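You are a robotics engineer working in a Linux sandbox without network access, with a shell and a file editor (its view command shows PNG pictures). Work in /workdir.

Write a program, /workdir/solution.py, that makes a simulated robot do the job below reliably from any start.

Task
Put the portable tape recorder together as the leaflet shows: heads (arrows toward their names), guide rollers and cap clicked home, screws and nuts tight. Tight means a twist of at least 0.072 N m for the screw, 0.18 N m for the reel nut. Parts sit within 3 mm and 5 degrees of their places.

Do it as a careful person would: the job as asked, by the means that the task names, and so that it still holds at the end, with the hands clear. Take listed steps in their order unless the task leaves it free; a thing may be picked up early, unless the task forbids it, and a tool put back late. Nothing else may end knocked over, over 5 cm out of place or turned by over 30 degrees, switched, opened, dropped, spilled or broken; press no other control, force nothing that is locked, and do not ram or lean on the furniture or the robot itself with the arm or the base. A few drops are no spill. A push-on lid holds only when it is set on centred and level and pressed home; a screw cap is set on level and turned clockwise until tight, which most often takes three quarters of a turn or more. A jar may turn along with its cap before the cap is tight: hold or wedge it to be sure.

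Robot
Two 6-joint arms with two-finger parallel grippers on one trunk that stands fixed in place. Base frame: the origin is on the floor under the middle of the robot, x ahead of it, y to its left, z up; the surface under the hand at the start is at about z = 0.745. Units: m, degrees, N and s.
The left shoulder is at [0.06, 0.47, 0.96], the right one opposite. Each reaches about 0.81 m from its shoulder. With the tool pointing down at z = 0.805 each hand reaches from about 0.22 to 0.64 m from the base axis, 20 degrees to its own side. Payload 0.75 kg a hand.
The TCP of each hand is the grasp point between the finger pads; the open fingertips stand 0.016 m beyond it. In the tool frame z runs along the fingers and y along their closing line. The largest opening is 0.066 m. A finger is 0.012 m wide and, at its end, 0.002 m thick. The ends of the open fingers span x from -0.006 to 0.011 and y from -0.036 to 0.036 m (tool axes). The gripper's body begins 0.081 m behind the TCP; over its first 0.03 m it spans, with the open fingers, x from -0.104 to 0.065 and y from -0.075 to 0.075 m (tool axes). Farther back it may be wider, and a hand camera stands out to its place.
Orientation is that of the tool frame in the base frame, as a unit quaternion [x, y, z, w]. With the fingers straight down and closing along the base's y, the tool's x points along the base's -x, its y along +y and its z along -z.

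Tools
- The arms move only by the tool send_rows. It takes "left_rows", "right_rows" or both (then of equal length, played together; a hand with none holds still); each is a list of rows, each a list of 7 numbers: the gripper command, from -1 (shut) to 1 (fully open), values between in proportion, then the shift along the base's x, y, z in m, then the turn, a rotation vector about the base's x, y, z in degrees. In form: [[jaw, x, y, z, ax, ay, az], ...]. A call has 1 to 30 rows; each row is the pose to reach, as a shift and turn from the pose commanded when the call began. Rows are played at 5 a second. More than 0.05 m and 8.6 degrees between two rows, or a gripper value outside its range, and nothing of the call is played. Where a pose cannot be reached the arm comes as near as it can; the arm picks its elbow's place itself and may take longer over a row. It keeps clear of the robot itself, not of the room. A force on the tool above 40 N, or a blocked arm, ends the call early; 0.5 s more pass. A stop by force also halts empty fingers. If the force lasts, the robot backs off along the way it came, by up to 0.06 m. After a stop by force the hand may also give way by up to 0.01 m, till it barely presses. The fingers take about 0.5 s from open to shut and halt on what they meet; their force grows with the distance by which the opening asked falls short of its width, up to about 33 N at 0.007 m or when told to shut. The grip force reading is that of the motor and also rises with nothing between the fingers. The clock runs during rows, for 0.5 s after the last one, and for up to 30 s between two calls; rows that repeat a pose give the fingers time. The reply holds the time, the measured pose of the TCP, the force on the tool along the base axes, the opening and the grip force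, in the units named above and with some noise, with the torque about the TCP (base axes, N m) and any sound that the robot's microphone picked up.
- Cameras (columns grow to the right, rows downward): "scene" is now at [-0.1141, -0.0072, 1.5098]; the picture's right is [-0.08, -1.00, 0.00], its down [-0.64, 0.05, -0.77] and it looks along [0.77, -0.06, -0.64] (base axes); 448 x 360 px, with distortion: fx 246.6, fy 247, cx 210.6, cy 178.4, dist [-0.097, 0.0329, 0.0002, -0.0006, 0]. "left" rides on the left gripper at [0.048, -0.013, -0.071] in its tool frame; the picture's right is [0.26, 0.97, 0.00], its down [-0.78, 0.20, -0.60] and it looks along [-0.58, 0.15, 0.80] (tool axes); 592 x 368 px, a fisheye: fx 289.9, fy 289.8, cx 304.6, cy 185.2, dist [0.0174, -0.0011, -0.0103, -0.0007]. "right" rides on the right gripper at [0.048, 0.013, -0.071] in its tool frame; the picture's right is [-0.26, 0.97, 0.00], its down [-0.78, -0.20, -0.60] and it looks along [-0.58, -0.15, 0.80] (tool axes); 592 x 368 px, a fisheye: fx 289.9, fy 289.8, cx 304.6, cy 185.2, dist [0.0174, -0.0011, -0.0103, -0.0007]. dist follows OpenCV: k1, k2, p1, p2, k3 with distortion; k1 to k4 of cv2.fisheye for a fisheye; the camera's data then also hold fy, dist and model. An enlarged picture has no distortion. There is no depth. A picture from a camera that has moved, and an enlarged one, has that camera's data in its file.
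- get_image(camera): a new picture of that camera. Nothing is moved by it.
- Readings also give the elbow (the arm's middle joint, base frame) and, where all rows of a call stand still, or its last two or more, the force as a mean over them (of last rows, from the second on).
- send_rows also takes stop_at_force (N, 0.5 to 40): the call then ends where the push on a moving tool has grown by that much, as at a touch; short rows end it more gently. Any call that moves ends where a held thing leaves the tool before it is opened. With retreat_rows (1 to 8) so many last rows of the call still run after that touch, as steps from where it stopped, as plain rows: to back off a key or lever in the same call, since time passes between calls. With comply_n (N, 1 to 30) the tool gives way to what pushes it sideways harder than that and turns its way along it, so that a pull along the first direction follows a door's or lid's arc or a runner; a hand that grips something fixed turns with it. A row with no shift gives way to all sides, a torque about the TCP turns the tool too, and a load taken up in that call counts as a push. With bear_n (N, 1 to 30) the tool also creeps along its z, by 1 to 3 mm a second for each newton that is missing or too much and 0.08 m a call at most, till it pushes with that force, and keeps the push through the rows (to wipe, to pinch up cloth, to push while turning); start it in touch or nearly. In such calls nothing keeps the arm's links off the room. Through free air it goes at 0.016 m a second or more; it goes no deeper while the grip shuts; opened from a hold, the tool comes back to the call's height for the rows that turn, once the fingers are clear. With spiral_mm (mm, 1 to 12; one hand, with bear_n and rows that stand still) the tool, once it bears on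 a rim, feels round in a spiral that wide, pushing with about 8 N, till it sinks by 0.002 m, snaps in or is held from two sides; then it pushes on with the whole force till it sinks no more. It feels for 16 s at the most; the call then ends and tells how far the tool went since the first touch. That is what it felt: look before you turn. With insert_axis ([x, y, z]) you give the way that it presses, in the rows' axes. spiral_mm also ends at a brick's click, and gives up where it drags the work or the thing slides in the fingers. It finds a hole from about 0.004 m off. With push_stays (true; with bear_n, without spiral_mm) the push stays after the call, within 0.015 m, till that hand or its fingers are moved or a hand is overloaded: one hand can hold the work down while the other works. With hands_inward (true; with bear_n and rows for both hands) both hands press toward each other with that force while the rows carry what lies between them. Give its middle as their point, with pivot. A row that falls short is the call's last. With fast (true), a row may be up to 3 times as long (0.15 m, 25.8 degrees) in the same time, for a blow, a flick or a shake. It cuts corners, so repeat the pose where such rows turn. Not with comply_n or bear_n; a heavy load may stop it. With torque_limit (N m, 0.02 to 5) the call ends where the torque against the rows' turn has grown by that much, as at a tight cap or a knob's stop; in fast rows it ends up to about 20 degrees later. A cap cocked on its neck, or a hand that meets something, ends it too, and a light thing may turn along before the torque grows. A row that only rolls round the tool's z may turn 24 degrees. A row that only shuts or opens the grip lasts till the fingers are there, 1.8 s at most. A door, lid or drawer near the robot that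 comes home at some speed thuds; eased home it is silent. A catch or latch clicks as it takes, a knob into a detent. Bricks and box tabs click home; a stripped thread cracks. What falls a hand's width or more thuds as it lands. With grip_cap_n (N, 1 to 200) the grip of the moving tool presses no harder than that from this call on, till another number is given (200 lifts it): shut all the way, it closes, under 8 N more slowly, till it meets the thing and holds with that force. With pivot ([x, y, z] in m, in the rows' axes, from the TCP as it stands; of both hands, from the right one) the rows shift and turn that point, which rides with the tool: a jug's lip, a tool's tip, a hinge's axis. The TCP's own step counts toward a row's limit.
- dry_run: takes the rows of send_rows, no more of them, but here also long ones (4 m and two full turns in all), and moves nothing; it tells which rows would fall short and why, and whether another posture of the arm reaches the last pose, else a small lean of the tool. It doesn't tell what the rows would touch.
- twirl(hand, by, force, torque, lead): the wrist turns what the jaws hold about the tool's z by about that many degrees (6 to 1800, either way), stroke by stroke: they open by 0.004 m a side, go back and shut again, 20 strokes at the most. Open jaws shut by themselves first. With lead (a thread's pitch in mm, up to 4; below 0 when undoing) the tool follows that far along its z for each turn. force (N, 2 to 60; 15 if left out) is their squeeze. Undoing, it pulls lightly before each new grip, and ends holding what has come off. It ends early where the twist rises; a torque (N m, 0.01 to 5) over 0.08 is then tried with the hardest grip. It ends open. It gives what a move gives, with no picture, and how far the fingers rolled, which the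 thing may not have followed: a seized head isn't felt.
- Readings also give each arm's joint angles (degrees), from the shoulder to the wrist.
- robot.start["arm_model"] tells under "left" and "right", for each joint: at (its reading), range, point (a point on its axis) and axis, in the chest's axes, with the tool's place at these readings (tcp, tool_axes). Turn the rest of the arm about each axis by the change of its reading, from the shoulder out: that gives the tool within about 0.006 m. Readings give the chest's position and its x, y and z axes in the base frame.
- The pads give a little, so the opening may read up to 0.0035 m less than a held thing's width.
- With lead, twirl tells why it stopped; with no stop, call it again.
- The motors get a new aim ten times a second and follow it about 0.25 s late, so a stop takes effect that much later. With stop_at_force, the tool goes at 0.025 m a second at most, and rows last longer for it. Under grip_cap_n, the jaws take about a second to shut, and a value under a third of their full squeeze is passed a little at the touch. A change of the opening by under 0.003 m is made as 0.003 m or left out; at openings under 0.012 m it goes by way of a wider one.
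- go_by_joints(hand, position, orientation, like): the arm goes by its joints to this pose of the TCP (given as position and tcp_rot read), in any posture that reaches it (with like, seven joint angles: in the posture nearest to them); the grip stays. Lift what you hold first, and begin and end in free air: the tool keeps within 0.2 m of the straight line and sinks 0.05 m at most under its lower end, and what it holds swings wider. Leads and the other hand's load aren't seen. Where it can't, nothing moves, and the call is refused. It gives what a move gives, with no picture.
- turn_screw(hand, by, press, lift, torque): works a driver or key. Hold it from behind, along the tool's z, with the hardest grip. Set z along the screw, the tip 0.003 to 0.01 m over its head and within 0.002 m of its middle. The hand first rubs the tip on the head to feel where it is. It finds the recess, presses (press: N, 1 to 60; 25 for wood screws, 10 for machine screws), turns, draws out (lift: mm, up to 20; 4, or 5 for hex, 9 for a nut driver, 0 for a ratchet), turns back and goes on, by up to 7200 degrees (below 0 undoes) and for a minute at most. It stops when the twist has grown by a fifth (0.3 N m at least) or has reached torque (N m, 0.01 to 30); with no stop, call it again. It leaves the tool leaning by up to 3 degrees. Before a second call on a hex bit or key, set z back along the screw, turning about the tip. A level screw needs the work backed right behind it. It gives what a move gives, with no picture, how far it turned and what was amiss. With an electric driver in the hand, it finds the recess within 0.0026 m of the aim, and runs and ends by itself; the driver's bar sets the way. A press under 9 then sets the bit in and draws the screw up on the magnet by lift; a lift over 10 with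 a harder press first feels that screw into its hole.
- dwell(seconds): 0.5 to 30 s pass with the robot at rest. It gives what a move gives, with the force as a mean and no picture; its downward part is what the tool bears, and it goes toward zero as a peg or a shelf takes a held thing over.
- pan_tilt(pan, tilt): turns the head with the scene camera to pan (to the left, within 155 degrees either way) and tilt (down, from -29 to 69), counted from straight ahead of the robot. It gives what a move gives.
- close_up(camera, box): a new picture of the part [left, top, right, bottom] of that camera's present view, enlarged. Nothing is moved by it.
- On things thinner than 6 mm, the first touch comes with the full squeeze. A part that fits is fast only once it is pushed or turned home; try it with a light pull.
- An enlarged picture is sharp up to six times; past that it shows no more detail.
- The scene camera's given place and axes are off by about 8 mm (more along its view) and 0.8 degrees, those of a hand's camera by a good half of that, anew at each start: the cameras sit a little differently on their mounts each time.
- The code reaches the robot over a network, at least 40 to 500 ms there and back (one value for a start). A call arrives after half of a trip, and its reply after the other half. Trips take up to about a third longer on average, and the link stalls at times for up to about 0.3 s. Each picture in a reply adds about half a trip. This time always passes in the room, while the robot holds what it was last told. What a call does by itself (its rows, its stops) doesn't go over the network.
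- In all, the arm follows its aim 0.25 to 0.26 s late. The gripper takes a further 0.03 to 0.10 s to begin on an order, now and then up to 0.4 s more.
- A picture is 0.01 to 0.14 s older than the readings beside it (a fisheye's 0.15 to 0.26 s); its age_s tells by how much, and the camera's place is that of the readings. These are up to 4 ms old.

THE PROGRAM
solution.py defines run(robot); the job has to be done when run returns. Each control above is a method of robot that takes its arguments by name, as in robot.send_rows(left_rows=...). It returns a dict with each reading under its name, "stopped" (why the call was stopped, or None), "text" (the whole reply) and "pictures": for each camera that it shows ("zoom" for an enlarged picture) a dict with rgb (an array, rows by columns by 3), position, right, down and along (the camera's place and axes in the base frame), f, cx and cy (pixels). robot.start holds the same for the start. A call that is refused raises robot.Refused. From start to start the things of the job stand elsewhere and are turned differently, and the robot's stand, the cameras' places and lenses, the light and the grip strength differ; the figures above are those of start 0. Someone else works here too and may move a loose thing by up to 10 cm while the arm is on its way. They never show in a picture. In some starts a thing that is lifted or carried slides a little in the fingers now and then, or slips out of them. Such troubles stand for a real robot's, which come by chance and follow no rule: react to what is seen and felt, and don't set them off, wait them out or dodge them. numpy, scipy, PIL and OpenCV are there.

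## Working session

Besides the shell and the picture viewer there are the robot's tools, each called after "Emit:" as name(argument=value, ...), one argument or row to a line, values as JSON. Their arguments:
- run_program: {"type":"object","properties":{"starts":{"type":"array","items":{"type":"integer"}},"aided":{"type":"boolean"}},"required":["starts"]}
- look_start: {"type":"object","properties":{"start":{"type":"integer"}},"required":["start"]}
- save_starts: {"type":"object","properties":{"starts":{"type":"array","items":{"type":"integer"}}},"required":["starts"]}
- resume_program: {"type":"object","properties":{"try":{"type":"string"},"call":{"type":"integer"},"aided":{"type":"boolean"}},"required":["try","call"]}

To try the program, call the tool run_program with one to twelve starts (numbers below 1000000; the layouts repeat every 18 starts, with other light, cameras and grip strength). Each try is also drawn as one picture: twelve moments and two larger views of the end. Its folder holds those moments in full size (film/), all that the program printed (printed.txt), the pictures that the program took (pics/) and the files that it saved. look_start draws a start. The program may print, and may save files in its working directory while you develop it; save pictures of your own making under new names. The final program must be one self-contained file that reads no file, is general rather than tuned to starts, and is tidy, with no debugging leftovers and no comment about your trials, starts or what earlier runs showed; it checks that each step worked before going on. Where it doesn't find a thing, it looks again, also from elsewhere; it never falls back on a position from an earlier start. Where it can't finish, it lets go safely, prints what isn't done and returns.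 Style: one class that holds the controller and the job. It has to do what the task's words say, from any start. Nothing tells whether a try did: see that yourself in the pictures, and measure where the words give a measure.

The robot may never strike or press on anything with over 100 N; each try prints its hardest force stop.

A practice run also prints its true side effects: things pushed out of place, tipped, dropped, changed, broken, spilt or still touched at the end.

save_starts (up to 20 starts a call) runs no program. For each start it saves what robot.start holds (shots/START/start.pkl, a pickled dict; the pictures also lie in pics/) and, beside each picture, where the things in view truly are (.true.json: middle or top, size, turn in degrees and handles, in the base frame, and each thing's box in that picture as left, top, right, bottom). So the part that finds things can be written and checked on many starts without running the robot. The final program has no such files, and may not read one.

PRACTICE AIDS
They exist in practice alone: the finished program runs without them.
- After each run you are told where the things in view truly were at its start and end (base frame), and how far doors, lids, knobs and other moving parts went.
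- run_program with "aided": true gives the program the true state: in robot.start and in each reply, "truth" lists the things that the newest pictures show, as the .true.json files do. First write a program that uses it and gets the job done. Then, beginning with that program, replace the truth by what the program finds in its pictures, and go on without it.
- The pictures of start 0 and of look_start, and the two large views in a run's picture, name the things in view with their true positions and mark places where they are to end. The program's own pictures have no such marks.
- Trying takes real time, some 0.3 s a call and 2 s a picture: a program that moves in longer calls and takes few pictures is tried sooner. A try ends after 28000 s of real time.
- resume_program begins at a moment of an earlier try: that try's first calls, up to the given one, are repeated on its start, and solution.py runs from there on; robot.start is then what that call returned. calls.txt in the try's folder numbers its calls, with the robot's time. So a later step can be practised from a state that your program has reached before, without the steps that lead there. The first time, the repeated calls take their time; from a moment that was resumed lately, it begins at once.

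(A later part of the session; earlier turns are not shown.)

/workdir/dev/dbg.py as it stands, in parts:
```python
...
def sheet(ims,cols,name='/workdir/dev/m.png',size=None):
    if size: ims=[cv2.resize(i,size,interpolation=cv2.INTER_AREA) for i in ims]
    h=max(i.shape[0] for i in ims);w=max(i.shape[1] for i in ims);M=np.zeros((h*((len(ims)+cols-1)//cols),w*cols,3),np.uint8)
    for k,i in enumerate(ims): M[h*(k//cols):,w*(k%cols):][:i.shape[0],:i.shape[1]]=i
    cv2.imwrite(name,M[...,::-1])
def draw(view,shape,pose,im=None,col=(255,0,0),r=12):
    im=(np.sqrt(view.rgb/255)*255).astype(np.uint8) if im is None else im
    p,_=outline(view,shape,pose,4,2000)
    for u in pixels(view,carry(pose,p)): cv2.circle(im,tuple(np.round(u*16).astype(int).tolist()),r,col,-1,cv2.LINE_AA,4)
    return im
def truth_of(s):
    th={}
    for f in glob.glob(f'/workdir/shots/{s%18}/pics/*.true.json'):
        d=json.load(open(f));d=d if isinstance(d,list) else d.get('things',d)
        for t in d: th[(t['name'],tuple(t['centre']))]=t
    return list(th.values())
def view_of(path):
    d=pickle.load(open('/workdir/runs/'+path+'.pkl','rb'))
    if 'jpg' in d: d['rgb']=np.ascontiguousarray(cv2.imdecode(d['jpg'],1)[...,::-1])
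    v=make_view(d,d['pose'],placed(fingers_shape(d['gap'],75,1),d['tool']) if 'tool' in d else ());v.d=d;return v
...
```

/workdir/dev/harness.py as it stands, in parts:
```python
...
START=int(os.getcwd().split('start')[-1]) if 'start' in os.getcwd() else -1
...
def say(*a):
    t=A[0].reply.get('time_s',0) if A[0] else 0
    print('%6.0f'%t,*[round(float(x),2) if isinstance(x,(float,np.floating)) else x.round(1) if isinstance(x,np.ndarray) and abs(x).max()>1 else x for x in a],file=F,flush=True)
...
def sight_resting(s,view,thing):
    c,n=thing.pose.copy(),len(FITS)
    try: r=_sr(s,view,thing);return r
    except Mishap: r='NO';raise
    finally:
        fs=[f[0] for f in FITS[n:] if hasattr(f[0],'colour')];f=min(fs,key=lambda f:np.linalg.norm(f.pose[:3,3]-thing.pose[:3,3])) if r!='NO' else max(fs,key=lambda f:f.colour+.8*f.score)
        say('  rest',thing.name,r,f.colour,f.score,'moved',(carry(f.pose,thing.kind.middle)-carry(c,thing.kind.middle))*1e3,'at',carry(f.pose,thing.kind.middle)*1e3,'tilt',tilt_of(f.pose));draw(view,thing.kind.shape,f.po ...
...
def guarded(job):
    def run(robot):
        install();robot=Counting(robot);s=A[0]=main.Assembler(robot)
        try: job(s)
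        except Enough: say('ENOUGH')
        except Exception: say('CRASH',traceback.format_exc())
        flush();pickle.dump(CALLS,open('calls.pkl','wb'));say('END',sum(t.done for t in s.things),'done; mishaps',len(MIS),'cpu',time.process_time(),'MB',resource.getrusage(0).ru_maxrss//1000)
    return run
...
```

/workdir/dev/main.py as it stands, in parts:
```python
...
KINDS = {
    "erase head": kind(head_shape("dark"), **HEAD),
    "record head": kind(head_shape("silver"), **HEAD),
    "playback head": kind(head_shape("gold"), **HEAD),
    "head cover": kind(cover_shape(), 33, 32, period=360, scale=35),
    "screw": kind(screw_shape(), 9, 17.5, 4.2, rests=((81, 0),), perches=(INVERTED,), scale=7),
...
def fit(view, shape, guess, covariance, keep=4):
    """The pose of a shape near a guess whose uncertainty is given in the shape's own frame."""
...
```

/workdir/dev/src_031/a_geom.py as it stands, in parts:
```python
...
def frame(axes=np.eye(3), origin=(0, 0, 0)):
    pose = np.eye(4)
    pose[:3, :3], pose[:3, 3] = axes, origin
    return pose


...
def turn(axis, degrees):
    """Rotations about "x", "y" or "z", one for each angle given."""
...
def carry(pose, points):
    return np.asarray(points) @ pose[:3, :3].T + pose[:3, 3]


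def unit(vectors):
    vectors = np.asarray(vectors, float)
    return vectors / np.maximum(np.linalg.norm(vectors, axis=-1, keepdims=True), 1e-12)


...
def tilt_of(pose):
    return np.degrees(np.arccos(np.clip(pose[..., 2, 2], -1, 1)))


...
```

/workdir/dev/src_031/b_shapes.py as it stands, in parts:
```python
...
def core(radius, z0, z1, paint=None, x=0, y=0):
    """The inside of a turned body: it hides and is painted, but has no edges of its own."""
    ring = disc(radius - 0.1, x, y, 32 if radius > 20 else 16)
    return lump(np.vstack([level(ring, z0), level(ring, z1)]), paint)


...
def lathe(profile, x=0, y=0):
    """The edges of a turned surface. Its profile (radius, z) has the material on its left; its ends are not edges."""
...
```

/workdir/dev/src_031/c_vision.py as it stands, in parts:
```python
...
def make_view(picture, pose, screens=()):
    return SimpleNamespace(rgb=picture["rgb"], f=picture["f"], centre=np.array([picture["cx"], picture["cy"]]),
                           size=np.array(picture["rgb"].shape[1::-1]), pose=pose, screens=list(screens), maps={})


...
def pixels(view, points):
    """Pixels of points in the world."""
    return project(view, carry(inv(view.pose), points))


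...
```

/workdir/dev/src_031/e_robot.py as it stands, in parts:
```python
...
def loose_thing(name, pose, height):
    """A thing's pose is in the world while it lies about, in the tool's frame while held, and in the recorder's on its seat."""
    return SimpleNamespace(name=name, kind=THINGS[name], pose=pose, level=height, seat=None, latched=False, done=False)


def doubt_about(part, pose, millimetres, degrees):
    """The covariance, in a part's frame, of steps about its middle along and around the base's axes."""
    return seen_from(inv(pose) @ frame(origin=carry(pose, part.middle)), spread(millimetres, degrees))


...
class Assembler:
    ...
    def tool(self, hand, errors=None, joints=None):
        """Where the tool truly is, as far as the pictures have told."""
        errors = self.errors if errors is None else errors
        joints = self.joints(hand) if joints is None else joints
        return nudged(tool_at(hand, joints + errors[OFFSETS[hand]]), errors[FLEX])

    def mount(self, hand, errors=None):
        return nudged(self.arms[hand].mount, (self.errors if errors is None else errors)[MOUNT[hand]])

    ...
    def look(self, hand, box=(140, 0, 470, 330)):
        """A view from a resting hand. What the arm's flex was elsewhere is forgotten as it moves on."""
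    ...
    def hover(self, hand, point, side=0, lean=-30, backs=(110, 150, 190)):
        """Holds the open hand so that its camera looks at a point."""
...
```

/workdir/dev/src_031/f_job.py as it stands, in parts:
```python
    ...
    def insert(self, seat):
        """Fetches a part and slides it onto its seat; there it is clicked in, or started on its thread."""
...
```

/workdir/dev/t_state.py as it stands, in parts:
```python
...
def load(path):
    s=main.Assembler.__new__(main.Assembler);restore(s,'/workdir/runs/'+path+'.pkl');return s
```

```bash
cd /workdir/dev; cat harness.py; cat full.py; cat ../solution.py; ls ../shots | head -30; python3 - <<'E'
import json,glob
f=sorted(glob.glob('/workdir/shots/*/pics/*scene*.true.json'))[0]
d=json.load(open(f))
t=d if isinstance(d,list) else d.get('things',d)
for x in t:
    if 'screw' in str(x) or 'cover' in str(x): print(x)
E
```

```text
"""dev only: logging wrappers round the program"""
import os,traceback,builtins,resource
from dbg import *
START=int(os.getcwd().split('start')[-1]) if 'start' in os.getcwd() else -1
F=open('log.txt','w') if START>=0 else sys.stdout
CALLS=[];N=[0];A=[None];FITS=[];VIEW=[None];LIMIT=dict(time=9e9,mishaps=99);MIS=[];TRUTH=[[]]
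class Enough(Exception): pass
def say(*a):
    t=A[0].reply.get('time_s',0) if A[0] else 0
    print('%6.0f'%t,*[round(float(x),2) if isinstance(x,(float,np.floating)) else x.round(1) if isinstance(x,np.ndarray) and abs(x).max()>1 else x for x in a],file=F,flush=True)
def mmdeg(s): return (np.array(s)*[1e3,1e3,1e3,57.3,57.3,57.3]).round(1)
def save(im,tag):
    N[0]+=1;n=f'v{N[0]:03d}_{tag}.jpg'.replace(' ','_');cv2.imwrite(n,im[...,::-1],[1,85]);return n
def wrap(name,before=None,after=None,cls=None):
    cls=cls or main.Assembler;f=getattr(cls,name)
    def g(*a,**k):
        c=before(*a,**k) if before else None
        r=f(*a,**k)
        if after: after(c,r,*a,**k)
        return r
    setattr(cls,name,g)
def flush():
    v=VIEW[0]
    if v is not None: save(v.im,getattr(v,'hand','head'));VIEW[0]=None
def keep(v,s,**k):
    pickle.dump(dict(jpg=cv2.imencode('.jpg',v.rgb[...,::-1],[1,98,cv2.IMWRITE_JPEG_SAMPLING_FACTOR,cv2.IMWRITE_JPEG_SAMPLING_FACTOR_444])[1],f=v.f,cx=v.centre[0],cy=v.centre[1],pose=v.pose,mats=s.mats,truth=TRUTH[0],things=[(t.name,t.pose,t.seat and SEATS_ID[id(t.seat)]+1,t is s.held,t.done) for t in s.things],**k),open('v%03d.pkl'%(N[0]+1),'wb'))
SEATS_ID={id(x):i for i,x in enumerate(SEATS)}
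def _look(c,v,s,*a,**k):
    flush();v.im=(np.sqrt(v.rgb/255)*255).astype(np.uint8);VIEW[0]=v;say('look',v.hand,'-> v%03d'%(N[0]+1));del FITS[:]
    keep(v,s,tool=s.tool(v.hand),gap=s.gap(v.hand),rec=s.recorder())
def _over(c,v,s):
    flush();v.im=(np.sqrt(v.rgb/255)*255).astype(np.uint8);say('overview',v.size,'-> v%03d'%(N[0]+1));keep(v,s,err=s.head_error);N[0]+=1;v.n=N[0]
def _spot(c,r,s,v): say('  spot',FITS[-1][0].score,r[:3,3]*1e3,yaw_of(r));draw(v,RECORDER.shape,r,v.im)
def _list(c,r,s,v,first):
    for t in s.things:
        draw(v,t.kind.shape,s.pose_of(t),v.im,(0,255,0) if t.seat else (255,0,0));cv2.putText(v.im,t.name[:6],tuple(np.int32(pixels(v,s.pose_of(t)[:3,3])+(15,-15)).tolist()),0,.6,(255,255,0),2)
    cv2.imwrite('v%03d_head.jpg'%v.n,v.im[...,::-1]);cv2.imwrite('v%03d_floor.png'%v.n,np.uint8(np.dstack([(s.reliefs()[0]-TABLE).clip(0,.08)*3000,(s.floor>TABLE+MM)*128,s.bare*90]))[::-2,::-2])
    say('SURVEY',len(s.things),'rec',s.recorder()[:3,3]*1e3,yaw_of(s.recorder()),'err',np.degrees(s.errors[0:6]),np.degrees(s.errors[12:18]),mmdeg(s.errors[30:]),'cpu',time.process_time(),'MB',resource.getrusage(0).ru_maxrss//1000)
def _things(c,r,v,wanted,height,*a): say('  things',height,' '.join(f'{n[:2]+n[-3:]}:{f.merit:.2f}' for n,f in r))
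_fit=main.fit
def fit_(view,shape,guess,cov,keep=4):
    t=time.process_time();r=_fit(view,shape,guess,cov,keep);FITS.append((r,mmdeg(apart(guess,r.pose)),time.process_time()-t));return r
main.fit=fit_
def _n(*a,**k): return len(FITS)
def _obs(c,r,s,view,shape,predict,least):
    f,d,t=max(FITS[c:],key=lambda f:f[0].score);say('  rec' if len(shape)>5 else '  fingers',r,' '.join('%.2f'%f[0].score for f in FITS[c:]),f.points,d)
    draw(view,shape,view.pose@predict(s.errors),VIEW[0].im,(255,0,0) if r else (255,0,255),9)
_sr=main.Assembler.sight_resting
def sight_resting(s,view,thing):
    c,n=thing.pose.copy(),len(FITS)
    try: r=_sr(s,view,thing);return r
    except Mishap: r='NO';raise
    finally:
        fs=[f[0] for f in FITS[n:] if hasattr(f[0],'colour')];f=min(fs,key=lambda f:np.linalg.norm(f.pose[:3,3]-thing.pose[:3,3])) if r!='NO' else max(fs,key=lambda f:f.colour+.8*f.score)
        say('  rest',thing.name,r,f.colour,f.score,'moved',(carry(f.pose,thing.kind.middle)-carry(c,thing.kind.middle))*1e3,'at',carry(f.pose,thing.kind.middle)*1e3,'tilt',tilt_of(f.pose));draw(view,thing.kind.shape,f.pose,view.im,(0,255,0),9)
def _held0(s,view,*a): return s.held.pose.copy(),len(FITS)
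def _held(c,r,s,view,*a):
    h=s.held;g=h.kind.holds[0][:3,3];c,n=c
    say('  held',' '.join('%.2f'%f[0].score for f in FITS[n:]),'grip at',carry(h.pose,g)*1e3,'slid',(carry(h.pose,g)-carry(c,g))*1e3,np.degrees(rotvec(h.pose[:3,:3]@c[:3,:3].T)).round(1),'gap',s.gap(view.hand));draw(view,h.kind.shape,s.tool(view.hand)@h.pose,view.im,(0,255,0),9)
def _send0(s,hand,*a,**k):
    if s.reply['time_s']>LIMIT['time']: raise Enough
    return s.arms[hand].aim.copy(),s.joints(hand)
def _send(c,r,s,hand,aims,*a,**k):
    CALLS.append(dict(hand=hand,aim0=c[0],q0=c[1],aim=aims[-1] if len(aims) else c[0],n=len(aims),q=s.joints(hand),lead=s.arms[hand].rising.copy(),F=s.reply[hand+'_ft_force'],M=s.reply[hand+'_moment'],t=s.reply['time_s'],w=s.gap(hand),stopped=r,caller=[sys._getframe(i).f_code.co_name for i in range(2,7)]))
    if r: say('  !!',r[:130],CALLS[-1]['caller'])
def _settle0(s,*a,**k): return len(CALLS)
def _settle(c,r,s,hand,goal,within,*a,**k): say('  settle',len(CALLS)-c,'calls, miss',s.tip_miss(hand,goal).round(1),'of',within,'Fz',s.reply[hand+'_ft_force'][2])
def _take0(s,thing,leg): say('TAKE',thing.name,leg.hand,'lean',leg.lean,'cost',leg.cost,'rise',leg.rise,'last',leg.last,'end',leg.end[:3,3]*1e3,round(yaw_of(leg.end)),round(tilt_of(leg.end)),'tilts',round(180-tilt_of(leg.start@leg.hold@leaning(0,leg.lean))),round(180-tilt_of(leg.end@leg.hold@leaning(0,leg.lean))),'cpu',time.process_time())
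def _grip0(s,hand,gap):
    if gap==0 and VIEW[0] is not None and len(FITS)==1 and not hasattr(FITS[0][0],'colour') and s.leg: say('  second',FITS[0][0].score,FITS[0][1]);draw(VIEW[0],THINGS[s.leg.name].shape,FITS[0][0].pose,VIEW[0].im,(0,255,0),9)
def _grip(c,r,s,hand,gap,**k): say('  grip',gap,'->',s.gap(hand),s.reply[hand+'_gripper_force'])
CUR=[None]
def off(s,hand):
    P=inv(s.recorder())@s.tool(hand)@(s.held.pose if s.held else FINGERTIPS);return (P[:3,3]-CUR[0].pose[:3,3])*1e3,round(float(tilt_of(P)),1)
def _follow(c,r,s,hand,tools,gap=None,pushes=0,**k):
    who=sys._getframe(2).f_code.co_name
    if who in('slide','press','press_in','swing','set_home'): say('   ',who,len(tools),'push',round(float(np.max(pushes))),*off(s,hand),'F',np.round(s.reply[hand+'_ft_force']))
    if who=='tighten':
        t=s.tool(hand);tw=(s.reply[hand+'_moment']+np.cross(t[:3,3]-(s.recorder()@CUR[0].pose)[:3,3],s.reply[hand+'_ft_force']))[2];say('    wind %.3f %.3f'%(tw,np.dot(s.reply[hand+'_moment'],-t[:3,2])),'lag',np.degrees(s.arms[hand].aim-s.joints(hand)).round(2),'gap',s.gap(hand),'h',s.height_of(s.thing_on(CUR[0])),'F',np.round(s.reply[hand+'_ft_force']),'TQ %.3f'%k['torque_limit'] if r and 'torque' in r else '')
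def _creep0(s,hand,goal,*a): return len(CALLS),s.tip_miss(hand,goal).round(1)
def _creep(c,r,s,hand,goal,*a):
    if sys._getframe(2).f_code.co_name!='settle': say('    creep',r,len(CALLS)-c[0],*c[1],'|',*off(s,hand),'F',np.round(s.reply[hand+'_ft_force']))
def _measure(c,r,s,view,t):
    f=min(FITS[c:],key=lambda f:np.linalg.norm(f[0].pose-s.pose_of(t)))[0] if r else max(FITS[c:],key=lambda f:f[0].score)[0];rec=[x for x in TRUTH[0] if 'tape' in x['name']]
    near=[x for x in TRUTH[0] if x['name']==t.name and np.linalg.norm(np.array(x['centre'])-(s.recorder()@t.seat.pose)[:3,3])<.05]
    say('  MEASURE',t.name,r,f.score,((t.pose-t.seat.pose)[:3,3]*1e3).round(1),'yaw',yaw_of(t.pose),'tilt',tilt_of(t.pose),'truth',[(round((x['centre'][2]-TABLE-DECK-t.seat.pose[2,3]-t.kind.middle[2])*1e3,1),float(wrapped(x['yaw']-rec[0]['yaw'])) if rec else None,x.get('tilt')) for x in near])
    draw(view,t.kind.shape,f.pose,view.im,(0,255,0) if r else (255,0,255),9)
def _adv0(s,seat): CUR[0]=seat;say('=====',seat.name,SEATS_ID[id(seat)],'finish' if s.thing_on(seat) else 'insert');dump(s)
def _stroke(c,r,s,t,pose,pen): say('STROKE',r.hand,r.by,'cost',r.cost,'tilt',180-tilt_of(pose@r.grasp))
def tell(*a):
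    say('MISHAP' if sys.exc_info()[0] else 'PRINT',*a);builtins.print(*a)
    if sys.exc_info()[0]:
        say('   in',[f.name for f in traceback.extract_tb(sys.exc_info()[2]) if f.name!='g'] if sys.exc_info()[0] is Mishap else traceback.format_exc());MIS.append(a[0].split(':')[0])
        if MIS.count(MIS[-1])>=LIMIT['mishaps']: raise Enough
def _side(c,r,view,pose): say('  SIDE',r,'was',round(yaw_of(pose)),'truth',[x['yaw'] for x in TRUTH[0] if x['name']=='head cover'])
def _play0(s,paths,**k): return {h:s.tool(h) for h in paths}
def _play(c,r,s,paths,**k):
    if len(paths)>1: say('TOW',r,*[x for h in paths for x in(h,((s.tool(h)-c[h])[:3,3]*1e3).round(1),'of',((paths[h][-1]-paths[h][0])[:3,3]*1e3).round(),np.round(s.reply[h+'_ft_force']),s.gap(h))])
def _berth(c,r,s): say('BERTH',*((None,) if r is None else (r[:3,3]*1e3,yaw_of(r))))
def install():
    wrap('play',_play0,_play);wrap('berth',None,_berth)
    wrap('closed_side',None,_side,main)
    main.Assembler.sight_resting=sight_resting;main.print=tell;wrap('find_things',None,_things,main)
    for n,b,a in (('look',None,_look),('overview',None,_over),('spot_recorder',None,_spot),('list_things',None,_list),('observe',_n,_obs),('sight_held',_held0,_held),('send',_send0,_send),('settle',_settle0,_settle),('take',_take0,None),('grip',_grip0,_grip),('follow',None,_follow),('creep',_creep0,_creep),('measure',_n,_measure),('advance',_adv0,None),('plan_stroke',None,_stroke)): wrap(n,b,a)
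class Counting:
    def __init__(s,robot): s.r=robot;s.n=0;s.start=robot.start;s.Refused=getattr(robot,'Refused',KeyError)
    def __getattr__(s,name):
        f=getattr(s.r,name)
        def g(**k):
            try: r=f(**k)
            except s.Refused as e: say('  REFUSED',name,str(e)[:200]);raise
            s.n+=1
            if r.get('truth') and r.get('pictures'): TRUTH[0]=r['truth']
            if name in('send_rows','go_by_joints'):
                extra=[l[:170] for l in r.get('text','').split('\n') if l and not l.startswith(('time_s','left_','right_','chest','head pan','left joints allow','right joints allow','stopped in','stops so far','truth'))]
                if extra: say('  ##',s.n,extra)
            return r
        return g
def dump(s):
    d={k:v for k,v in s.__dict__.items() if k not in('robot','floor','bare','reply','things','held','offered')};d['bare']=cv2.imencode('.png',np.uint8(s.bare))[1];d['floor']=cv2.imencode('.png',np.uint8(((s.floor-TABLE)*1e3).round().clip(0,255)))[1]
    d['things']=[dict(t.__dict__,kind=None,seat=t.seat and SEATS_ID[id(t.seat)]+1) for t in s.things]
    pickle.dump(d,open('state%04d.pkl'%s.robot.n,'wb'));say('state at call',s.robot.n)
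def restore(s,path):
    d=pickle.load(open(path,'rb'));s.__dict__.update(d);s.bare=cv2.imdecode(d['bare'],0)>0;s.floor=np.float32(cv2.imdecode(d['floor'],0)*MM+TABLE);s.held=s.offered=None
    if hasattr(s,'robot'): s.robot.n=int(path[-8:-4])
    s.things=[SimpleNamespace(**dict(t,kind=THINGS[t['name']],seat=t['seat'] and SEATS[t['seat']-1])) for t in d['things']]
def guarded(job):
    def run(robot):
        install();robot=Counting(robot);s=A[0]=main.Assembler(robot)
        try: job(s)
        except Enough: say('ENOUGH')
        except Exception: say('CRASH',traceback.format_exc())
        flush();pickle.dump(CALLS,open('calls.pkl','wb'));say('END',sum(t.done for t in s.things),'done; mishaps',len(MIS),'cpu',time.process_time(),'MB',resource.getrusage(0).ru_maxrss//1000)
    return run
def only(indices): main.LEAFLET=[x for x in ([s for s in step if SEATS_ID[id(s)] in indices] for step in LEAFLET) if x]
from harness import *
def job(s):
    LIMIT.update(time=3300,mishaps=5);s.run()
run=guarded(job)
import sys
sys.path.insert(0,'/workdir/dev')
from full import run
0
1
10
11
12
13
14
15
16
17
2
3
4
5
6
7
8
9
{'name': 'head cover', 'centre': [0.429, -0.203, 0.762], 'size': [0.15, 0.033, 0.034], 'yaw': -88.0, 'tilt': 0, 'foot_top_z': [0.745, 0.779], 'box': [233, 224, 276, 241]}
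{'name': 'screw', 'centre': [0.378, 0.183, 0.748], 'size': [0.009, 0.009, 0.02], 'yaw': 62.0, 'tilt': 81, 'foot_top_z': [0.741, 0.755]}
{'name': 'screw', 'centre': [0.407, -0.083, 0.748], 'size': [0.009, 0.009, 0.02], 'yaw': 180.0, 'tilt': 81, 'foot_top_z': [0.741, 0.755]}
```

```bash
cd /workdir/dev; cat src/a_geom.py; cat dbg.py | head -70; cat t_state.py
```

```text
"""Assembles the portable tape recorder with two arms, guided by models fitted to the cameras' pictures.

Poses are 4 x 4 matrices in metres. Shapes are written in millimetres, angles in degrees; joint angles are radians.
"""
import itertools
from collections import Counter
from contextlib import suppress
from types import SimpleNamespace

import cv2
import numpy as np
from scipy import fft
from scipy.optimize import lsq_linear
from scipy.spatial import ConvexHull
from scipy.spatial.transform import Rotation

MM = 1e-3
TABLE = 0.745
DECK, COVER = 69.5 * MM, 34 * MM
TRUNK_FRONT, TRUNK_TOP = 0.183, 0.865
SIDE_TABLE = ((24, 0.865), (120, 0.95))  # millimetres past the table's right edge, and the height to keep above there
MAP_CORNER, MAP_SIZE = np.array([0.1, -0.75]), (850, 1500)
HANDS = ("left", "right")


# ---------------------------------------------------------------- poses

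def frame(axes=np.eye(3), origin=(0, 0, 0)):
    pose = np.eye(4)
    pose[:3, :3], pose[:3, 3] = axes, origin
    return pose


def shift(x=0, y=0, z=0):
    """A translation in millimetres."""
    return frame(origin=np.array([x, y, z], float) * MM)


def turn(axis, degrees):
    """Rotations about "x", "y" or "z", one for each angle given."""
    angle = np.radians(degrees)
    i, j = {"x": (1, 2), "y": (2, 0), "z": (0, 1)}[axis]
    pose = np.broadcast_to(np.eye(4), np.shape(angle) + (4, 4)).copy()
    pose[..., i, i] = pose[..., j, j] = np.cos(angle)
    pose[..., j, i], pose[..., i, j] = np.sin(angle), -np.sin(angle)
    return pose


def inv(pose):
    return np.linalg.inv(pose)


def carry(pose, points):
    return np.asarray(points) @ pose[:3, :3].T + pose[:3, 3]


def unit(vectors):
    vectors = np.asarray(vectors, float)
    return vectors / np.maximum(np.linalg.norm(vectors, axis=-1, keepdims=True), 1e-12)


def rotvec(axes):
    return Rotation.from_matrix(axes).as_rotvec()


def nudged(pose, step):
    """The pose after a shift and a turn (six numbers) in its own frame."""
    return pose @ frame(Rotation.from_rotvec(step[3:]).as_matrix(), step[:3])


def apart(pose, other):
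    """The step that nudges one pose into the other."""
    between = inv(pose) @ other
    return np.r_[between[:3, 3], rotvec(between[:3, :3])]


def spread(millimetres, degrees):
    """The covariance of a step."""
    return np.diag(np.r_[np.ones(3) * millimetres * MM, np.radians(np.ones(3) * degrees)] ** 2)


def seen_from(pose, covariance):
    """A covariance of steps in one frame, restated in the frame in which that one has the given pose."""
    lever = np.zeros((6, 6))
    lever[:3, :3] = lever[3:, 3:] = pose[:3, :3]
    lever[:3, 3:] = np.cross(pose[:3, 3], pose[:3, :3].T).T
    return lever @ covariance @ lever.T


def yaw_of(pose):
    return np.degrees(np.arctan2(pose[..., 1, 0], pose[..., 0, 0]))


def tilt_of(pose):
    return np.degrees(np.arccos(np.clip(pose[..., 2, 2], -1, 1)))


def wrapped(degrees, period=360):
    return (degrees + period / 2) % period - period / 2


def righted(pose):
    """The pose with its z turned straight up the shortest way."""
    axis = unit(np.cross(pose[:3, 2], (0, 0, 1))) * np.radians(tilt_of(pose))
    return frame(Rotation.from_rotvec(axis).as_matrix() @ pose[:3, :3], pose[:3, 3])


def swung(pose, centre, degrees):
    """The pose turned about the vertical through a point."""
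    return frame(origin=centre) @ turn("z", degrees) @ frame(origin=-np.asarray(centre)) @ pose


def leaning(azimuth, tilt):
    """A tool that points down and leans toward the azimuth; with a positive tilt its camera is underneath."""
    return turn("z", azimuth) @ turn("y", 180 - np.asarray(tilt))


# ---------------------------------------------------------------- arms

SHOULDER = {"left": np.array([0.06, 0.47, 0.96]), "right": np.array([0.06, -0.47, 0.96])}
UPPER_ARM, FOREARM, WRIST = np.hypot(0.3, 0.06), 0.3, 0.1998
ELBOW_SET, SAFE_REACH = np.arctan2(0.06, 0.3), 0.601


def tool_at(hand, joints):
    """Forward kinematics: waist, shoulder, elbow, forearm roll, wrist pitch, wrist roll."""
    waist, shoulder, elbow, roll, pitch, spin = np.degrees(joints).T
    base = turn("z", waist)
    upper = base @ turn("y", shoulder + np.degrees(ELBOW_SET))
    fore = base @ turn("y", shoulder + elbow)
    tool = fore @ turn("z", roll) @ turn("y", pitch) @ turn("z", spin)
    links = UPPER_ARM * upper[..., :3, 2] + FOREARM * fore[..., :3, 2] + WRIST * tool[..., :3, 2]
    tool[..., :3, 3] = SHOULDER[hand] + links
    return tool


def wrist_of(hand, tool):
    return tool[..., :3, 3] - WRIST * tool[..., :3, 2] - SHOULDER[hand]


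def joints_for(hand, tool, reach=UPPER_ARM + FOREARM - 1e-5):
    """Inverse kinematics with the elbow up and the wrist no farther from the shoulder than `reach`."""
    wrist = wrist_of(hand, tool)
    far = np.linalg.norm(wrist, axis=-1).clip(0.05, reach)
    waist = np.arctan2(wrist[..., 1], wrist[..., 0])
    slope = np.arctan2(np.hypot(wrist[..., 0], wrist[..., 1]), wrist[..., 2])
    upper = slope - np.arccos((UPPER_ARM ** 2 + far ** 2 - FOREARM ** 2) / (2 * UPPER_ARM * far))
    fore = slope + np.arccos((FOREARM ** 2 + far ** 2 - UPPER_ARM ** 2) / (2 * FOREARM * far))
    rest = turn("y", -np.degrees(fore)) @ turn("z", -np.degrees(waist)) @ tool
    return np.stack([waist, upper - ELBOW_SET, fore - upper + ELBOW_SET, np.arctan2(rest[..., 1, 2], rest[..., 0, 2]),
                     np.arccos(rest[..., 2, 2].clip(-1, 1)), np.arctan2(rest[..., 2, 1], -rest[..., 2, 0])], -1)


def ramp(value, easy, limit):
    """A cost that grows from 0 at the easy value to 1 at the limit and is infinite past it."""
    share = np.maximum((value - easy) / (limit - easy), 0)
    return np.where(share > 1, np.inf, share ** 2)


def strain(hand, tool, push=0):
    """How awkward tool poses are for an arm that is to push down (N) in them; infinite where it cannot take them."""
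    wrist = wrist_of(hand, tool)
    _, shoulder, _, roll, pitch, spin = np.moveaxis(np.degrees(joints_for(hand, tool)), -1, 0)
    return (2 * ramp(np.linalg.norm(wrist, axis=-1), 0.55, 0.598) + ramp(np.hypot(wrist[..., 0], wrist[..., 1]), 0.28, 0.19)
            + ramp(wrist[..., 0], 0.1, 0.0) + ramp(abs(roll), 40, 150) + ramp(pitch, 40, 15) + ramp(pitch, 90, 106)
            + ramp(abs(spin) + 400 / (pitch + 1), 65, 171) / 2 + ramp(shoulder + push / 7, 65, 69))
import sys,pickle,time,glob,json; sys.path.insert(0,'/workdir/dev')
from main import *
import main
np.set_printoptions(precision=2,suppress=True,linewidth=200)
def sheet(ims,cols,name='/workdir/dev/m.png',size=None):
    if size: ims=[cv2.resize(i,size,interpolation=cv2.INTER_AREA) for i in ims]
    h=max(i.shape[0] for i in ims);w=max(i.shape[1] for i in ims);M=np.zeros((h*((len(ims)+cols-1)//cols),w*cols,3),np.uint8)
    for k,i in enumerate(ims): M[h*(k//cols):,w*(k%cols):][:i.shape[0],:i.shape[1]]=i
    cv2.imwrite(name,M[...,::-1])
def draw(view,shape,pose,im=None,col=(255,0,0),r=12):
    im=(np.sqrt(view.rgb/255)*255).astype(np.uint8) if im is None else im
    p,_=outline(view,shape,pose,4,2000)
    for u in pixels(view,carry(pose,p)): cv2.circle(im,tuple(np.round(u*16).astype(int).tolist()),r,col,-1,cv2.LINE_AA,4)
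    return im
def truth_of(s):
    th={}
    for f in glob.glob(f'/workdir/shots/{s%18}/pics/*.true.json'):
        d=json.load(open(f));d=d if isinstance(d,list) else d.get('things',d)
        for t in d: th[(t['name'],tuple(t['centre']))]=t
    return list(th.values())
def view_of(path):
    d=pickle.load(open('/workdir/runs/'+path+'.pkl','rb'))
    if 'jpg' in d: d['rgb']=np.ascontiguousarray(cv2.imdecode(d['jpg'],1)[...,::-1])
    v=make_view(d,d['pose'],placed(fingers_shape(d['gap'],75,1),d['tool']) if 'tool' in d else ());v.d=d;return v
def mmdeg(s): return (np.array(s)*[1e3,1e3,1e3,57.3,57.3,57.3]).round(1)
from harness import *
def load(path):
    s=main.Assembler.__new__(main.Assembler);restore(s,'/workdir/runs/'+path+'.pkl');return s
```

```bash
cd /workdir/dev; cat > x_screwpic.py <<'E'
from harness import *
def box_about(s,hand,point,size):
    local=unit(carry(inv(s.tool(hand)@s.mount(hand)),point));lens=s.robot.start['pictures'][hand]
    spot=unit(local[:2])*np.arccos(local[2])*lens['f']+(lens['cx'],lens['cy'])
    return np.r_[spot-size/2,spot+size/2].round().astype(int).tolist()
def job(s):
    LIMIT.update(time=40)
    T=s.robot.start['truth'];rec=[x for x in T if 'tape' in x['name']][0]
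    s.surveyed=frame(origin=(*rec['centre'][:2],TABLE+DECK))@turn('z',rec['yaw'])
    scr=[x for x in T if x['name']=='screw'] or [x for x in truth_of(START) if x['name']=='screw']
    x=max(scr,key=lambda x:np.hypot(*(np.array(x['centre'])-rec['centre'])[:2]))
    c=np.array(x['centre']);hand=HANDS[int(c[1]<0)];k=KINDS['screw']
    t=loose_thing('screw',frame(origin=(c[0],c[1],TABLE))@k.rests[0],TABLE);s.things=[t]
    s.arms[HANDS[hand=='left']].parked=True
    for side,lean in((0,-20),(30,20)):
        s.hover(hand,c,side,lean,backs=(40,55,70))
        v=s.look(hand);say(s.sight_resting(v,t))
        v=s.look(hand,box_about(s,hand,carry(t.pose,k.middle),76))
        s.sight_resting(v,t)
run=guarded(job)
E
cat > ../solution.py <<'E'
import sys
sys.path.insert(0,'/workdir/dev')
from x_screwpic import run
E
```

```text
(no output)
```

Emit:
run_program(
  starts=[0,1,2,3],
  aided=true,
)

```text
start 0: the program ran to its end; ended at 19 s after 10 calls; force stops 0; side effects: none; picture: runs/032_start0/film.png
truly, at the start (base frame, m): portable tape recorder middle [0.585, -0.114, 0.798], turned -91.0 degrees; head cover middle [0.429, -0.203, 0.762], turned -88.0 degrees; reel table middle [0.457, 0.185, 0.752], turned 179.0 degrees; empty reel middle [0.664, 0.161, 0.75], turned -64.0 degrees; reel table middle [0.496, -0.374, 0.752], turned -73.0 degrees; empty reel middle [0.632, -0.369, 0.75], turned 117.0 degrees; capstan sleeve middle [0.314, -0.44, 0.755], turned 68.0 degrees; pinch roller middle [0.343, -0.355, 0.753], turned 30.0 degrees; erase head middle [0.371, 0.275, 0.754], turned -96.0 degrees; record head middle [0.52, 0.16, 0.754], turned 148.0 degrees; playback head middle [0.435, 0.069, 0.754], turned -12.0 degrees; screw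 middle [0.378, 0.183, 0.748], turned 62.0 degrees; screw middle [0.407, -0.083, 0.748], turned 180.0 degrees; guide roller middle [0.405, 0.015, 0.754], turned 158.0 degrees; guide roller middle [0.427, -0.348, 0.754], turned -58.0 degrees; roller cap middle [0.391, 0.066, 0.751], turned 137.0 degrees
truly, at the end (base frame, m): portable tape recorder middle [0.585, -0.114, 0.798], turned -91.0 degrees; head cover middle [0.429, -0.203, 0.762], turned -88.0 degrees; reel table middle [0.457, 0.185, 0.752], turned 179.0 degrees; empty reel middle [0.664, 0.161, 0.75], turned -64.0 degrees; reel table middle [0.496, -0.374, 0.752], turned -73.0 degrees; empty reel middle [0.632, -0.369, 0.75], turned 117.0 degrees; capstan sleeve middle [0.314, -0.44, 0.755], turned 68.0 degrees; pinch roller middle [0.343, -0.355, 0.753], turned 30.0 degrees; erase head middle [0.371, 0.275, 0.754], turned -96.0 degrees; record head middle [0.52, 0.16, 0.754], turned 148.0 degrees; playback head middle [0.435, 0.069, 0.754], turned -12.0 degrees; screw middle [0.378, 0.183, 0.748], turned 62.0 degrees; screw middle [0.407, -0.083, 0.748], turned 180.0 degrees; guide roller middle [0.405, 0.015, 0.754], turned 158.0 degrees; guide roller middle [0.427, -0.348, 0.754], turned -58.0 degrees; roller cap middle [0.391, 0.066, 0.751], turned 137.0 degrees

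start 1: the program ran to its end; ended at 22 s after 10 calls; force stops 0; side effects: none; picture: runs/032_start1/film.png
truly, at the start (base frame, m): portable tape recorder middle [0.547, 0.007, 0.798], turned -87.0 degrees; head cover middle [0.412, -0.23, 0.762], turned 168.0 degrees; reel table middle [0.411, 0.405, 0.752], turned 76.0 degrees; empty reel middle [0.565, 0.324, 0.75], turned 12.0 degrees; reel table middle [0.541, -0.206, 0.752], turned -150.0 degrees; empty reel middle [0.676, -0.302, 0.75], turned -98.0 degrees; capstan sleeve middle [0.319, -0.301, 0.755], turned -53.0 degrees; pinch roller middle [0.383, -0.325, 0.753], turned -74.0 degrees; erase head middle [0.483, 0.193, 0.754], turned 15.0 degrees; record head middle [0.34, 0.29, 0.754], turned 77.0 degrees; playback head middle [0.357, 0.34, 0.754], turned 113.0 degrees; screw middle [0.453, 0.334, 0.748], turned 4.0 degrees; screw middle [0.341, 0.126, 0.748], turned -107.0 degrees; guide roller middle [0.393, 0.116, 0.754], turned 151.0 degrees; guide roller middle [0.61, -0.191, 0.754], turned 69.0 degrees; roller cap middle [0.394, 0.208, 0.751], turned 76.0 degrees
truly, at the end (base frame, m): portable tape recorder middle [0.547, 0.007, 0.798], turned -87.0 degrees; head cover middle [0.412, -0.23, 0.762], turned 168.0 degrees; reel table middle [0.411, 0.405, 0.752], turned 76.0 degrees; empty reel middle [0.565, 0.324, 0.75], turned 12.0 degrees; reel table middle [0.541, -0.206, 0.752], turned -150.0 degrees; empty reel middle [0.676, -0.302, 0.75], turned -98.0 degrees; capstan sleeve middle [0.319, -0.301, 0.755], turned -53.0 degrees; pinch roller middle [0.383, -0.325, 0.753], turned -74.0 degrees; erase head middle [0.483, 0.193, 0.754], turned 15.0 degrees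; record head middle [0.34, 0.29, 0.754], turned 77.0 degrees; playback head middle [0.357, 0.34, 0.754], turned 113.0 degrees; screw middle [0.453, 0.334, 0.748], turned 4.0 degrees; screw middle [0.341, 0.126, 0.748], turned -107.0 degrees; guide roller middle [0.393, 0.116, 0.754], turned 151.0 degrees; guide roller middle [0.61, -0.191, 0.754], turned 69.0 degrees; roller cap middle [0.394, 0.208, 0.751], turned 76.0 degrees

start 2: the program ran to its end; ended at 22 s after 11 calls; force stops 0; side effects: none; picture: runs/032_start2/film.png
truly, at the start (base frame, m): portable tape recorder middle [0.514, -0.05, 0.798], turned -90.0 degrees; head cover middle [0.358, -0.173, 0.762], turned -92.0 degrees; reel table middle [0.482, 0.183, 0.752], turned 44.0 degrees; empty reel middle [0.636, 0.228, 0.75], turned -152.0 degrees; reel table middle [0.282, -0.384, 0.752], turned -173.0 degrees; empty reel middle [0.552, -0.285, 0.75], turned -4.0 degrees; pinch roller middle [0.421, -0.38, 0.753], turned 92.0 degrees; erase head middle [0.279, -0.03, 0.754], turned -80.0 degrees; record head middle [0.383, 0.179, 0.754], turned 34.0 degrees; playback head middle [0.363, -0.02, 0.754], turned 38.0 degrees; screw middle [0.333, -0.06, 0.748], turned 86.0 degrees; screw middle [0.266, 0.232, 0.749], turned 41.0 degrees; guide roller middle [0.364, 0.075, 0.754], turned -112.0 degrees; guide roller middle [0.383, -0.291, 0.754], turned 160.0 degrees; roller cap middle [0.438, 0.252, 0.751], turned -80.0 degrees; reel nut middle [0.398, 0.343, 0.752], turned -12.0 degrees
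truly, at the end (base frame, m): portable tape recorder middle [0.514, -0.05, 0.798], turned -90.0 degrees; head cover middle [0.358, -0.173, 0.762], turned -92.0 degrees; reel table middle [0.482, 0.183, 0.752], turned 44.0 degrees; empty reel middle [0.636, 0.228, 0.75], turned -152.0 degrees; reel table middle [0.282, -0.384, 0.752], turned -173.0 degrees; empty reel middle [0.552, -0.285, 0.75], turned -4.0 degrees; pinch roller middle [0.421, -0.38, 0.753], turned 92.0 degrees; erase head middle [0.279, -0.03, 0.754], turned -80.0 degrees; record head middle [0.383, 0.179, 0.754], turned 34.0 degrees; playback head middle [0.363, -0.02, 0.754], turned 38.0 degrees; screw middle [0.333, -0.06, 0.748], turned 86.0 degrees; screw middle [0.266, 0.232, 0.749], turned 41.0 degrees; guide roller middle [0.364, 0.075, 0.754], turned -112.0 degrees; guide roller middle [0.383, -0.291, 0.754], turned 160.0 degrees; roller cap middle [0.438, 0.252, 0.751], turned -80.0 degrees; reel nut middle [0.398, 0.343, 0.752], turned -12.0 degrees

start 3: the program ran to its end; ended at 0 s after 0 calls; force stops 0; side effects: none; picture: runs/032_start3/film.png
truly, at the start (base frame, m): portable tape recorder middle [0.54, -0.064, 0.798], turned -81.0 degrees; head cover middle [0.352, -0.135, 0.762], turned -88.0 degrees; reel table middle [0.298, 0.276, 0.752], turned 22.0 degrees; empty reel middle [0.569, 0.286, 0.75], turned -170.0 degrees; reel table middle [0.438, -0.37, 0.752], turned 110.0 degrees; empty reel middle [0.573, -0.343, 0.75], turned -79.0 degrees; capstan sleeve middle [0.319, -0.297, 0.755], turned 143.0 degrees; pinch roller middle [0.452, -0.298, 0.753], turned 30.0 degrees; erase head middle [0.446, 0.317, 0.754], turned -68.0 degrees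; record head middle [0.381, 0.134, 0.754], turned 155.0 degrees; playback head middle [0.274, 0.196, 0.754], turned 132.0 degrees; screw middle [0.344, 0.12, 0.748], turned -67.0 degrees; screw middle [0.311, -0.373, 0.749], turned -17.0 degrees; guide roller middle [0.343, 0.2, 0.754], turned -24.0 degrees; guide roller middle [0.351, -0.38, 0.754], turned 100.0 degrees; roller cap middle [0.402, 0.357, 0.751], turned -77.0 degrees
truly, at the end (base frame, m): portable tape recorder middle [0.54, -0.064, 0.798], turned -81.0 degrees; head cover middle [0.352, -0.135, 0.762], turned -88.0 degrees; reel table middle [0.298, 0.276, 0.752], turned 22.0 degrees; empty reel middle [0.569, 0.286, 0.75], turned -170.0 degrees; reel table middle [0.438, -0.37, 0.752], turned 110.0 degrees; empty reel middle [0.573, -0.343, 0.75], turned -79.0 degrees; capstan sleeve middle [0.319, -0.297, 0.755], turned 143.0 degrees; pinch roller middle [0.452, -0.298, 0.753], turned 30.0 degrees; erase head middle [0.446, 0.317, 0.754], turned -68.0 degrees; record head middle [0.381, 0.134, 0.754], turned 155.0 degrees; playback head middle [0.274, 0.196, 0.754], turned 132.0 degrees; screw middle [0.344, 0.12, 0.748], turned -67.0 degrees; screw middle [0.311, -0.373, 0.749], turned -17.0 degrees; guide roller middle [0.343, 0.2, 0.754], turned -24.0 degrees; guide roller middle [0.351, -0.38, 0.754], turned 100.0 degrees; roller cap middle [0.402, 0.357, 0.751], turned -77.0 degrees
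```

```bash
cd /workdir/dev; grep -hv "##" ../runs/032_start[012]/log.txt | cut -c1-170; python3 - <<'E'
from dbg import *
ims=[]
for st in (0,1,2):
    for n in (2,4):
        try: v=view_of(f'032_start{st}/v00{n}')
        except Exception as e: print(e);continue
        print(v.size,v.f);ims.append((np.sqrt(v.rgb/255)*255).astype(np.uint8))
sheet(ims,3)
E
```

```text
     7 look left -> v001
     7   rest screw True 0.81 0.49 moved [ 1.1  0.4 -0.1] at [379.1 183.4 748.7] tilt 80.99
     7 True
     9 look left -> v002
     9   rest screw True 0.78 0.28 moved [ 0.16 -0.45  0.71] at [379.3 183.  749.4] tilt 81.25
    17 look left -> v003
    17   rest screw True 0.81 0.63 moved [-3.9  1.4 -0.6] at [375.4 184.3 748.9] tilt 80.98
    17 True
    18 look left -> v004
    18   rest screw True 0.74 0.33 moved [ 1.8  0.7 -1.4] at [377.2 185.1 747.5] tilt 80.18
    18 END 0 done; mishaps 0 cpu 6.22 MB 156
     8 look left -> v001
     8   rest screw True 0.77 0.5 moved [ 0.5 -2.4 -0.2] at [453.5 331.6 748.7] tilt 81.0
     8 True
    11 look left -> v002
    11   rest screw True 0.76 0.41 moved [-0.86  0.15  0.4 ] at [452.7 331.7 749.1] tilt 80.73
    20 look left -> v003
    20   rest screw True 0.83 0.73 moved [ 3.8 -2.1 -0.6] at [456.4 329.7 748.5] tilt 81.04
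    20 True
    22 look left -> v004
    22   rest screw True 0.78 0.4 moved [-1.5  0.1  1.4] at [454.9 329.8 749.9] tilt 80.9
    22 END 0 done; mishaps 0 cpu 5.12 MB 156
     7 look left -> v001
     7   rest screw True 0.8 0.52 moved [0.6 5.5 0. ] at [266.6 237.5 748.9] tilt 81.0
     7 True
    10 look left -> v002
    10   rest screw True 0.75 0.29 moved [-0.29 -0.44  0.08] at [266.3 237.1 749. ] tilt 81.0
    19 look left -> v003
    19   rest screw True 0.78 0.61 moved [ 7.2 -2.7 -0.5] at [273.5 234.4 748.4] tilt 81.06
    19 True
    21 look left -> v004
    21   rest screw True 0.74 0.32 moved [-2.1 -0.6  1.8] at [271.4 233.7 750.2] tilt 80.95
    21 END 0 done; mishaps 0 cpu 5.86 MB 157
[592 592] 2175.8
[592 592] 2190.2
[592 592] 2172.2
[592 592] 2186.6
[592 592] 2190.2
[592 592] 2130.3
```

View /workdir/dev/m.png

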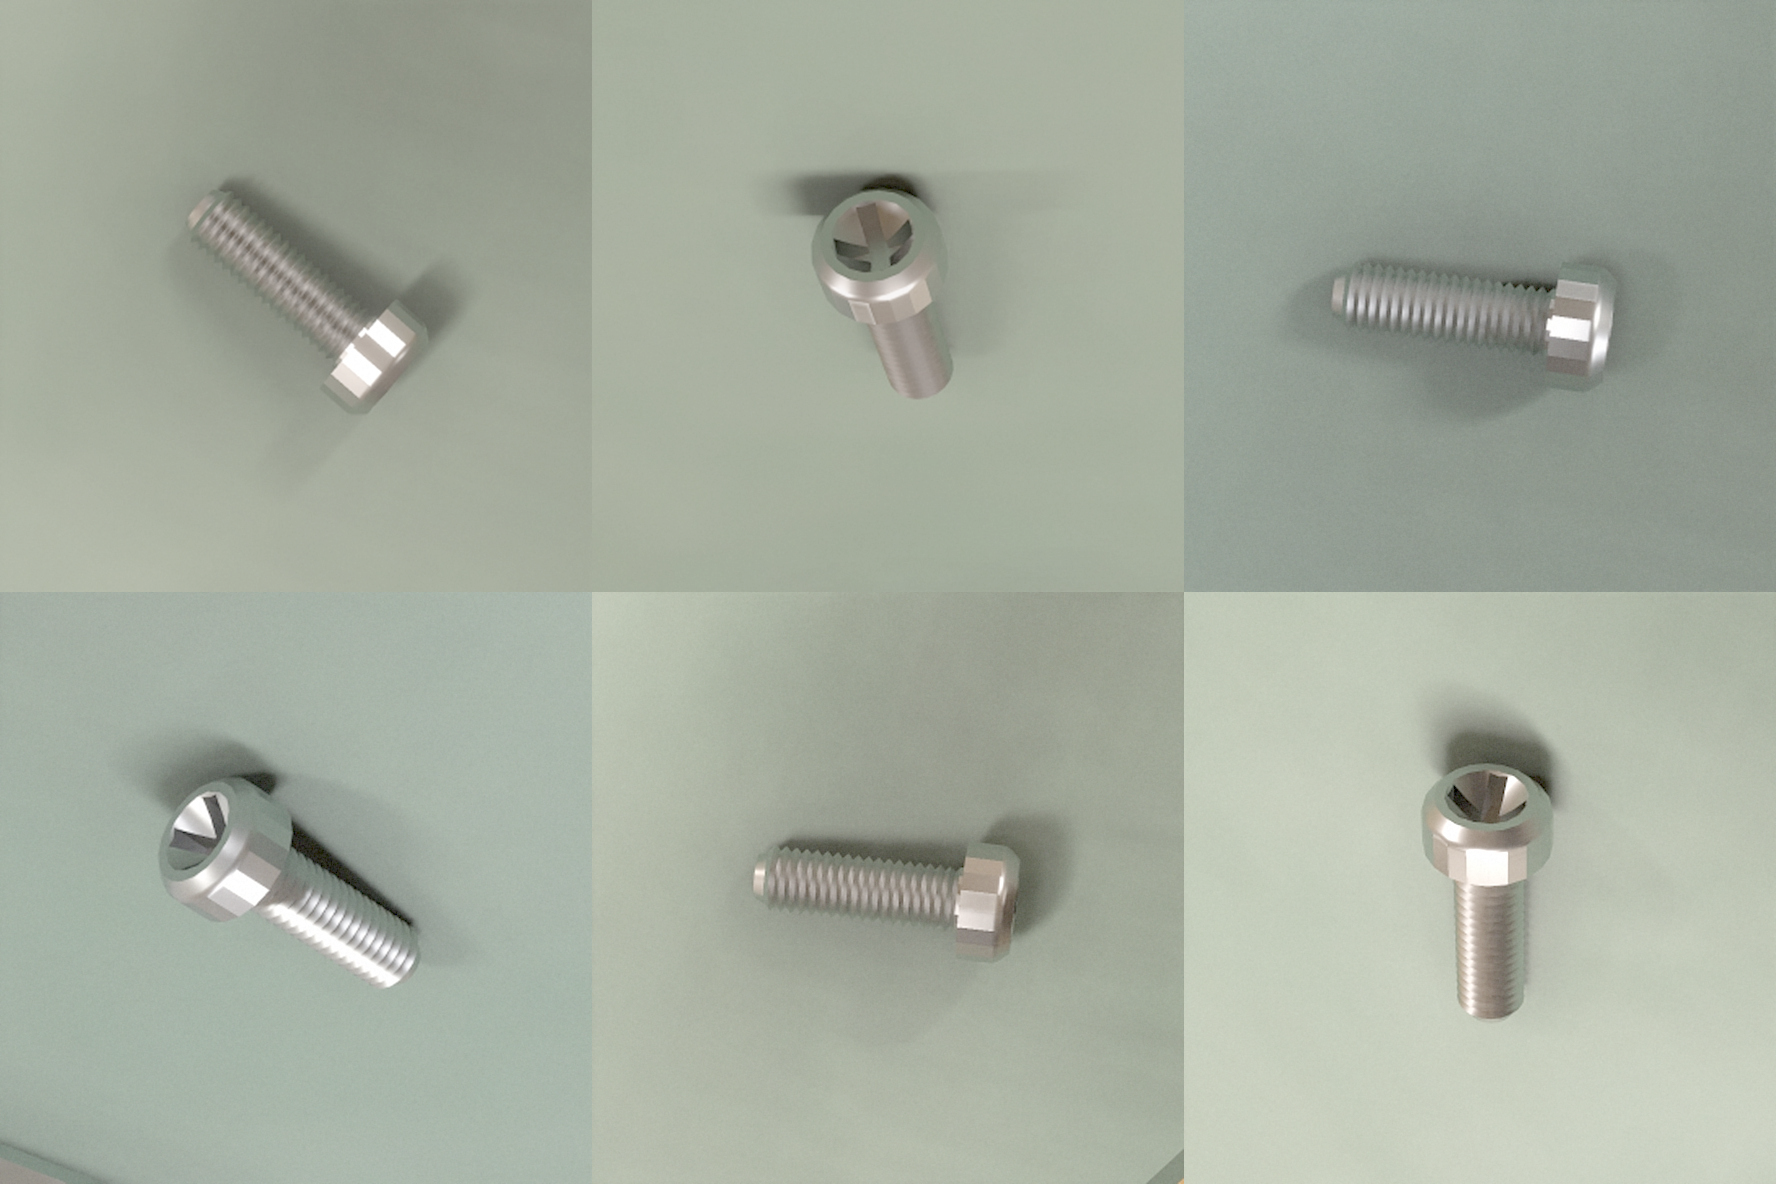

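```bash
cd /workdir/dev; cat > t_screwmodel.py <<'E'
from dbg import *
def shape_of(tip=1.3,cone=1.2,shank=2.3,under=15,rim=18.4,flat=3.5,top=20,head=4.45,recess=2.8):
    return (lathe([(0,0),(tip,0),(shank,cone),(shank,under),(head,under),(head,rim),(flat,top),(recess,top),(0,top-3)])+core(shank,1,under,'steel')+core(head,under,rim,'steel')+core(flat,rim,top-.05))
def pose_in(v,shape):
    t=[x for x in v.d['things'] if x[0]=='screw'][0][1]
    part=KINDS['screw'];best=None
    return fit(v,shape,t,doubt_about(part,t,(1.5,1.5,1.5),(3,3,3)),8)
if __name__=='__main__':
    ims=[]
    for st,n in((1,2),(2,2),(0,2),(0,4),(1,4),(2,4)):
        v=view_of(f'032_start{st}/v00{n}');sh=shape_of();f=pose_in(v,sh);print(st,n,round(f.score,2),tilt_of(f.pose).round(1),carry(f.pose,KINDS['screw'].middle)*1e3)
        c=pixels(v,carry(f.pose,KINDS['screw'].middle)).astype(int)
        big=make_view(dict(rgb=cv2.resize(v.rgb[c[1]-150:c[1]+150,c[0]-160:c[0]+160],None,fx=2,fy=2,interpolation=cv2.INTER_CUBIC),f=v.f*2,cx=(v.centre[0]-c[0]+160+.5)*2-.5,cy=(v.centre[1]-c[1]+150+.5)*2-.5),v.pose)
        ims.append(draw(big,sh,f.pose,r=12))
    sheet(ims,3)
E
python3 t_screwmodel.py
```

```text
1 2 0.33 87.0 [452.87 332.14 749.97]
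2 2 0.37 87.4 [266.35 238.12 746.57]
0 2 0.3 81.6 [379.32 182.85 748.35]
0 4 0.54 78.9 [377.52 184.69 747.72]
1 4 0.59 86.3 [453.74 329.28 750.64]
2 4 0.54 81.8 [273.71 234.71 747.12]
```

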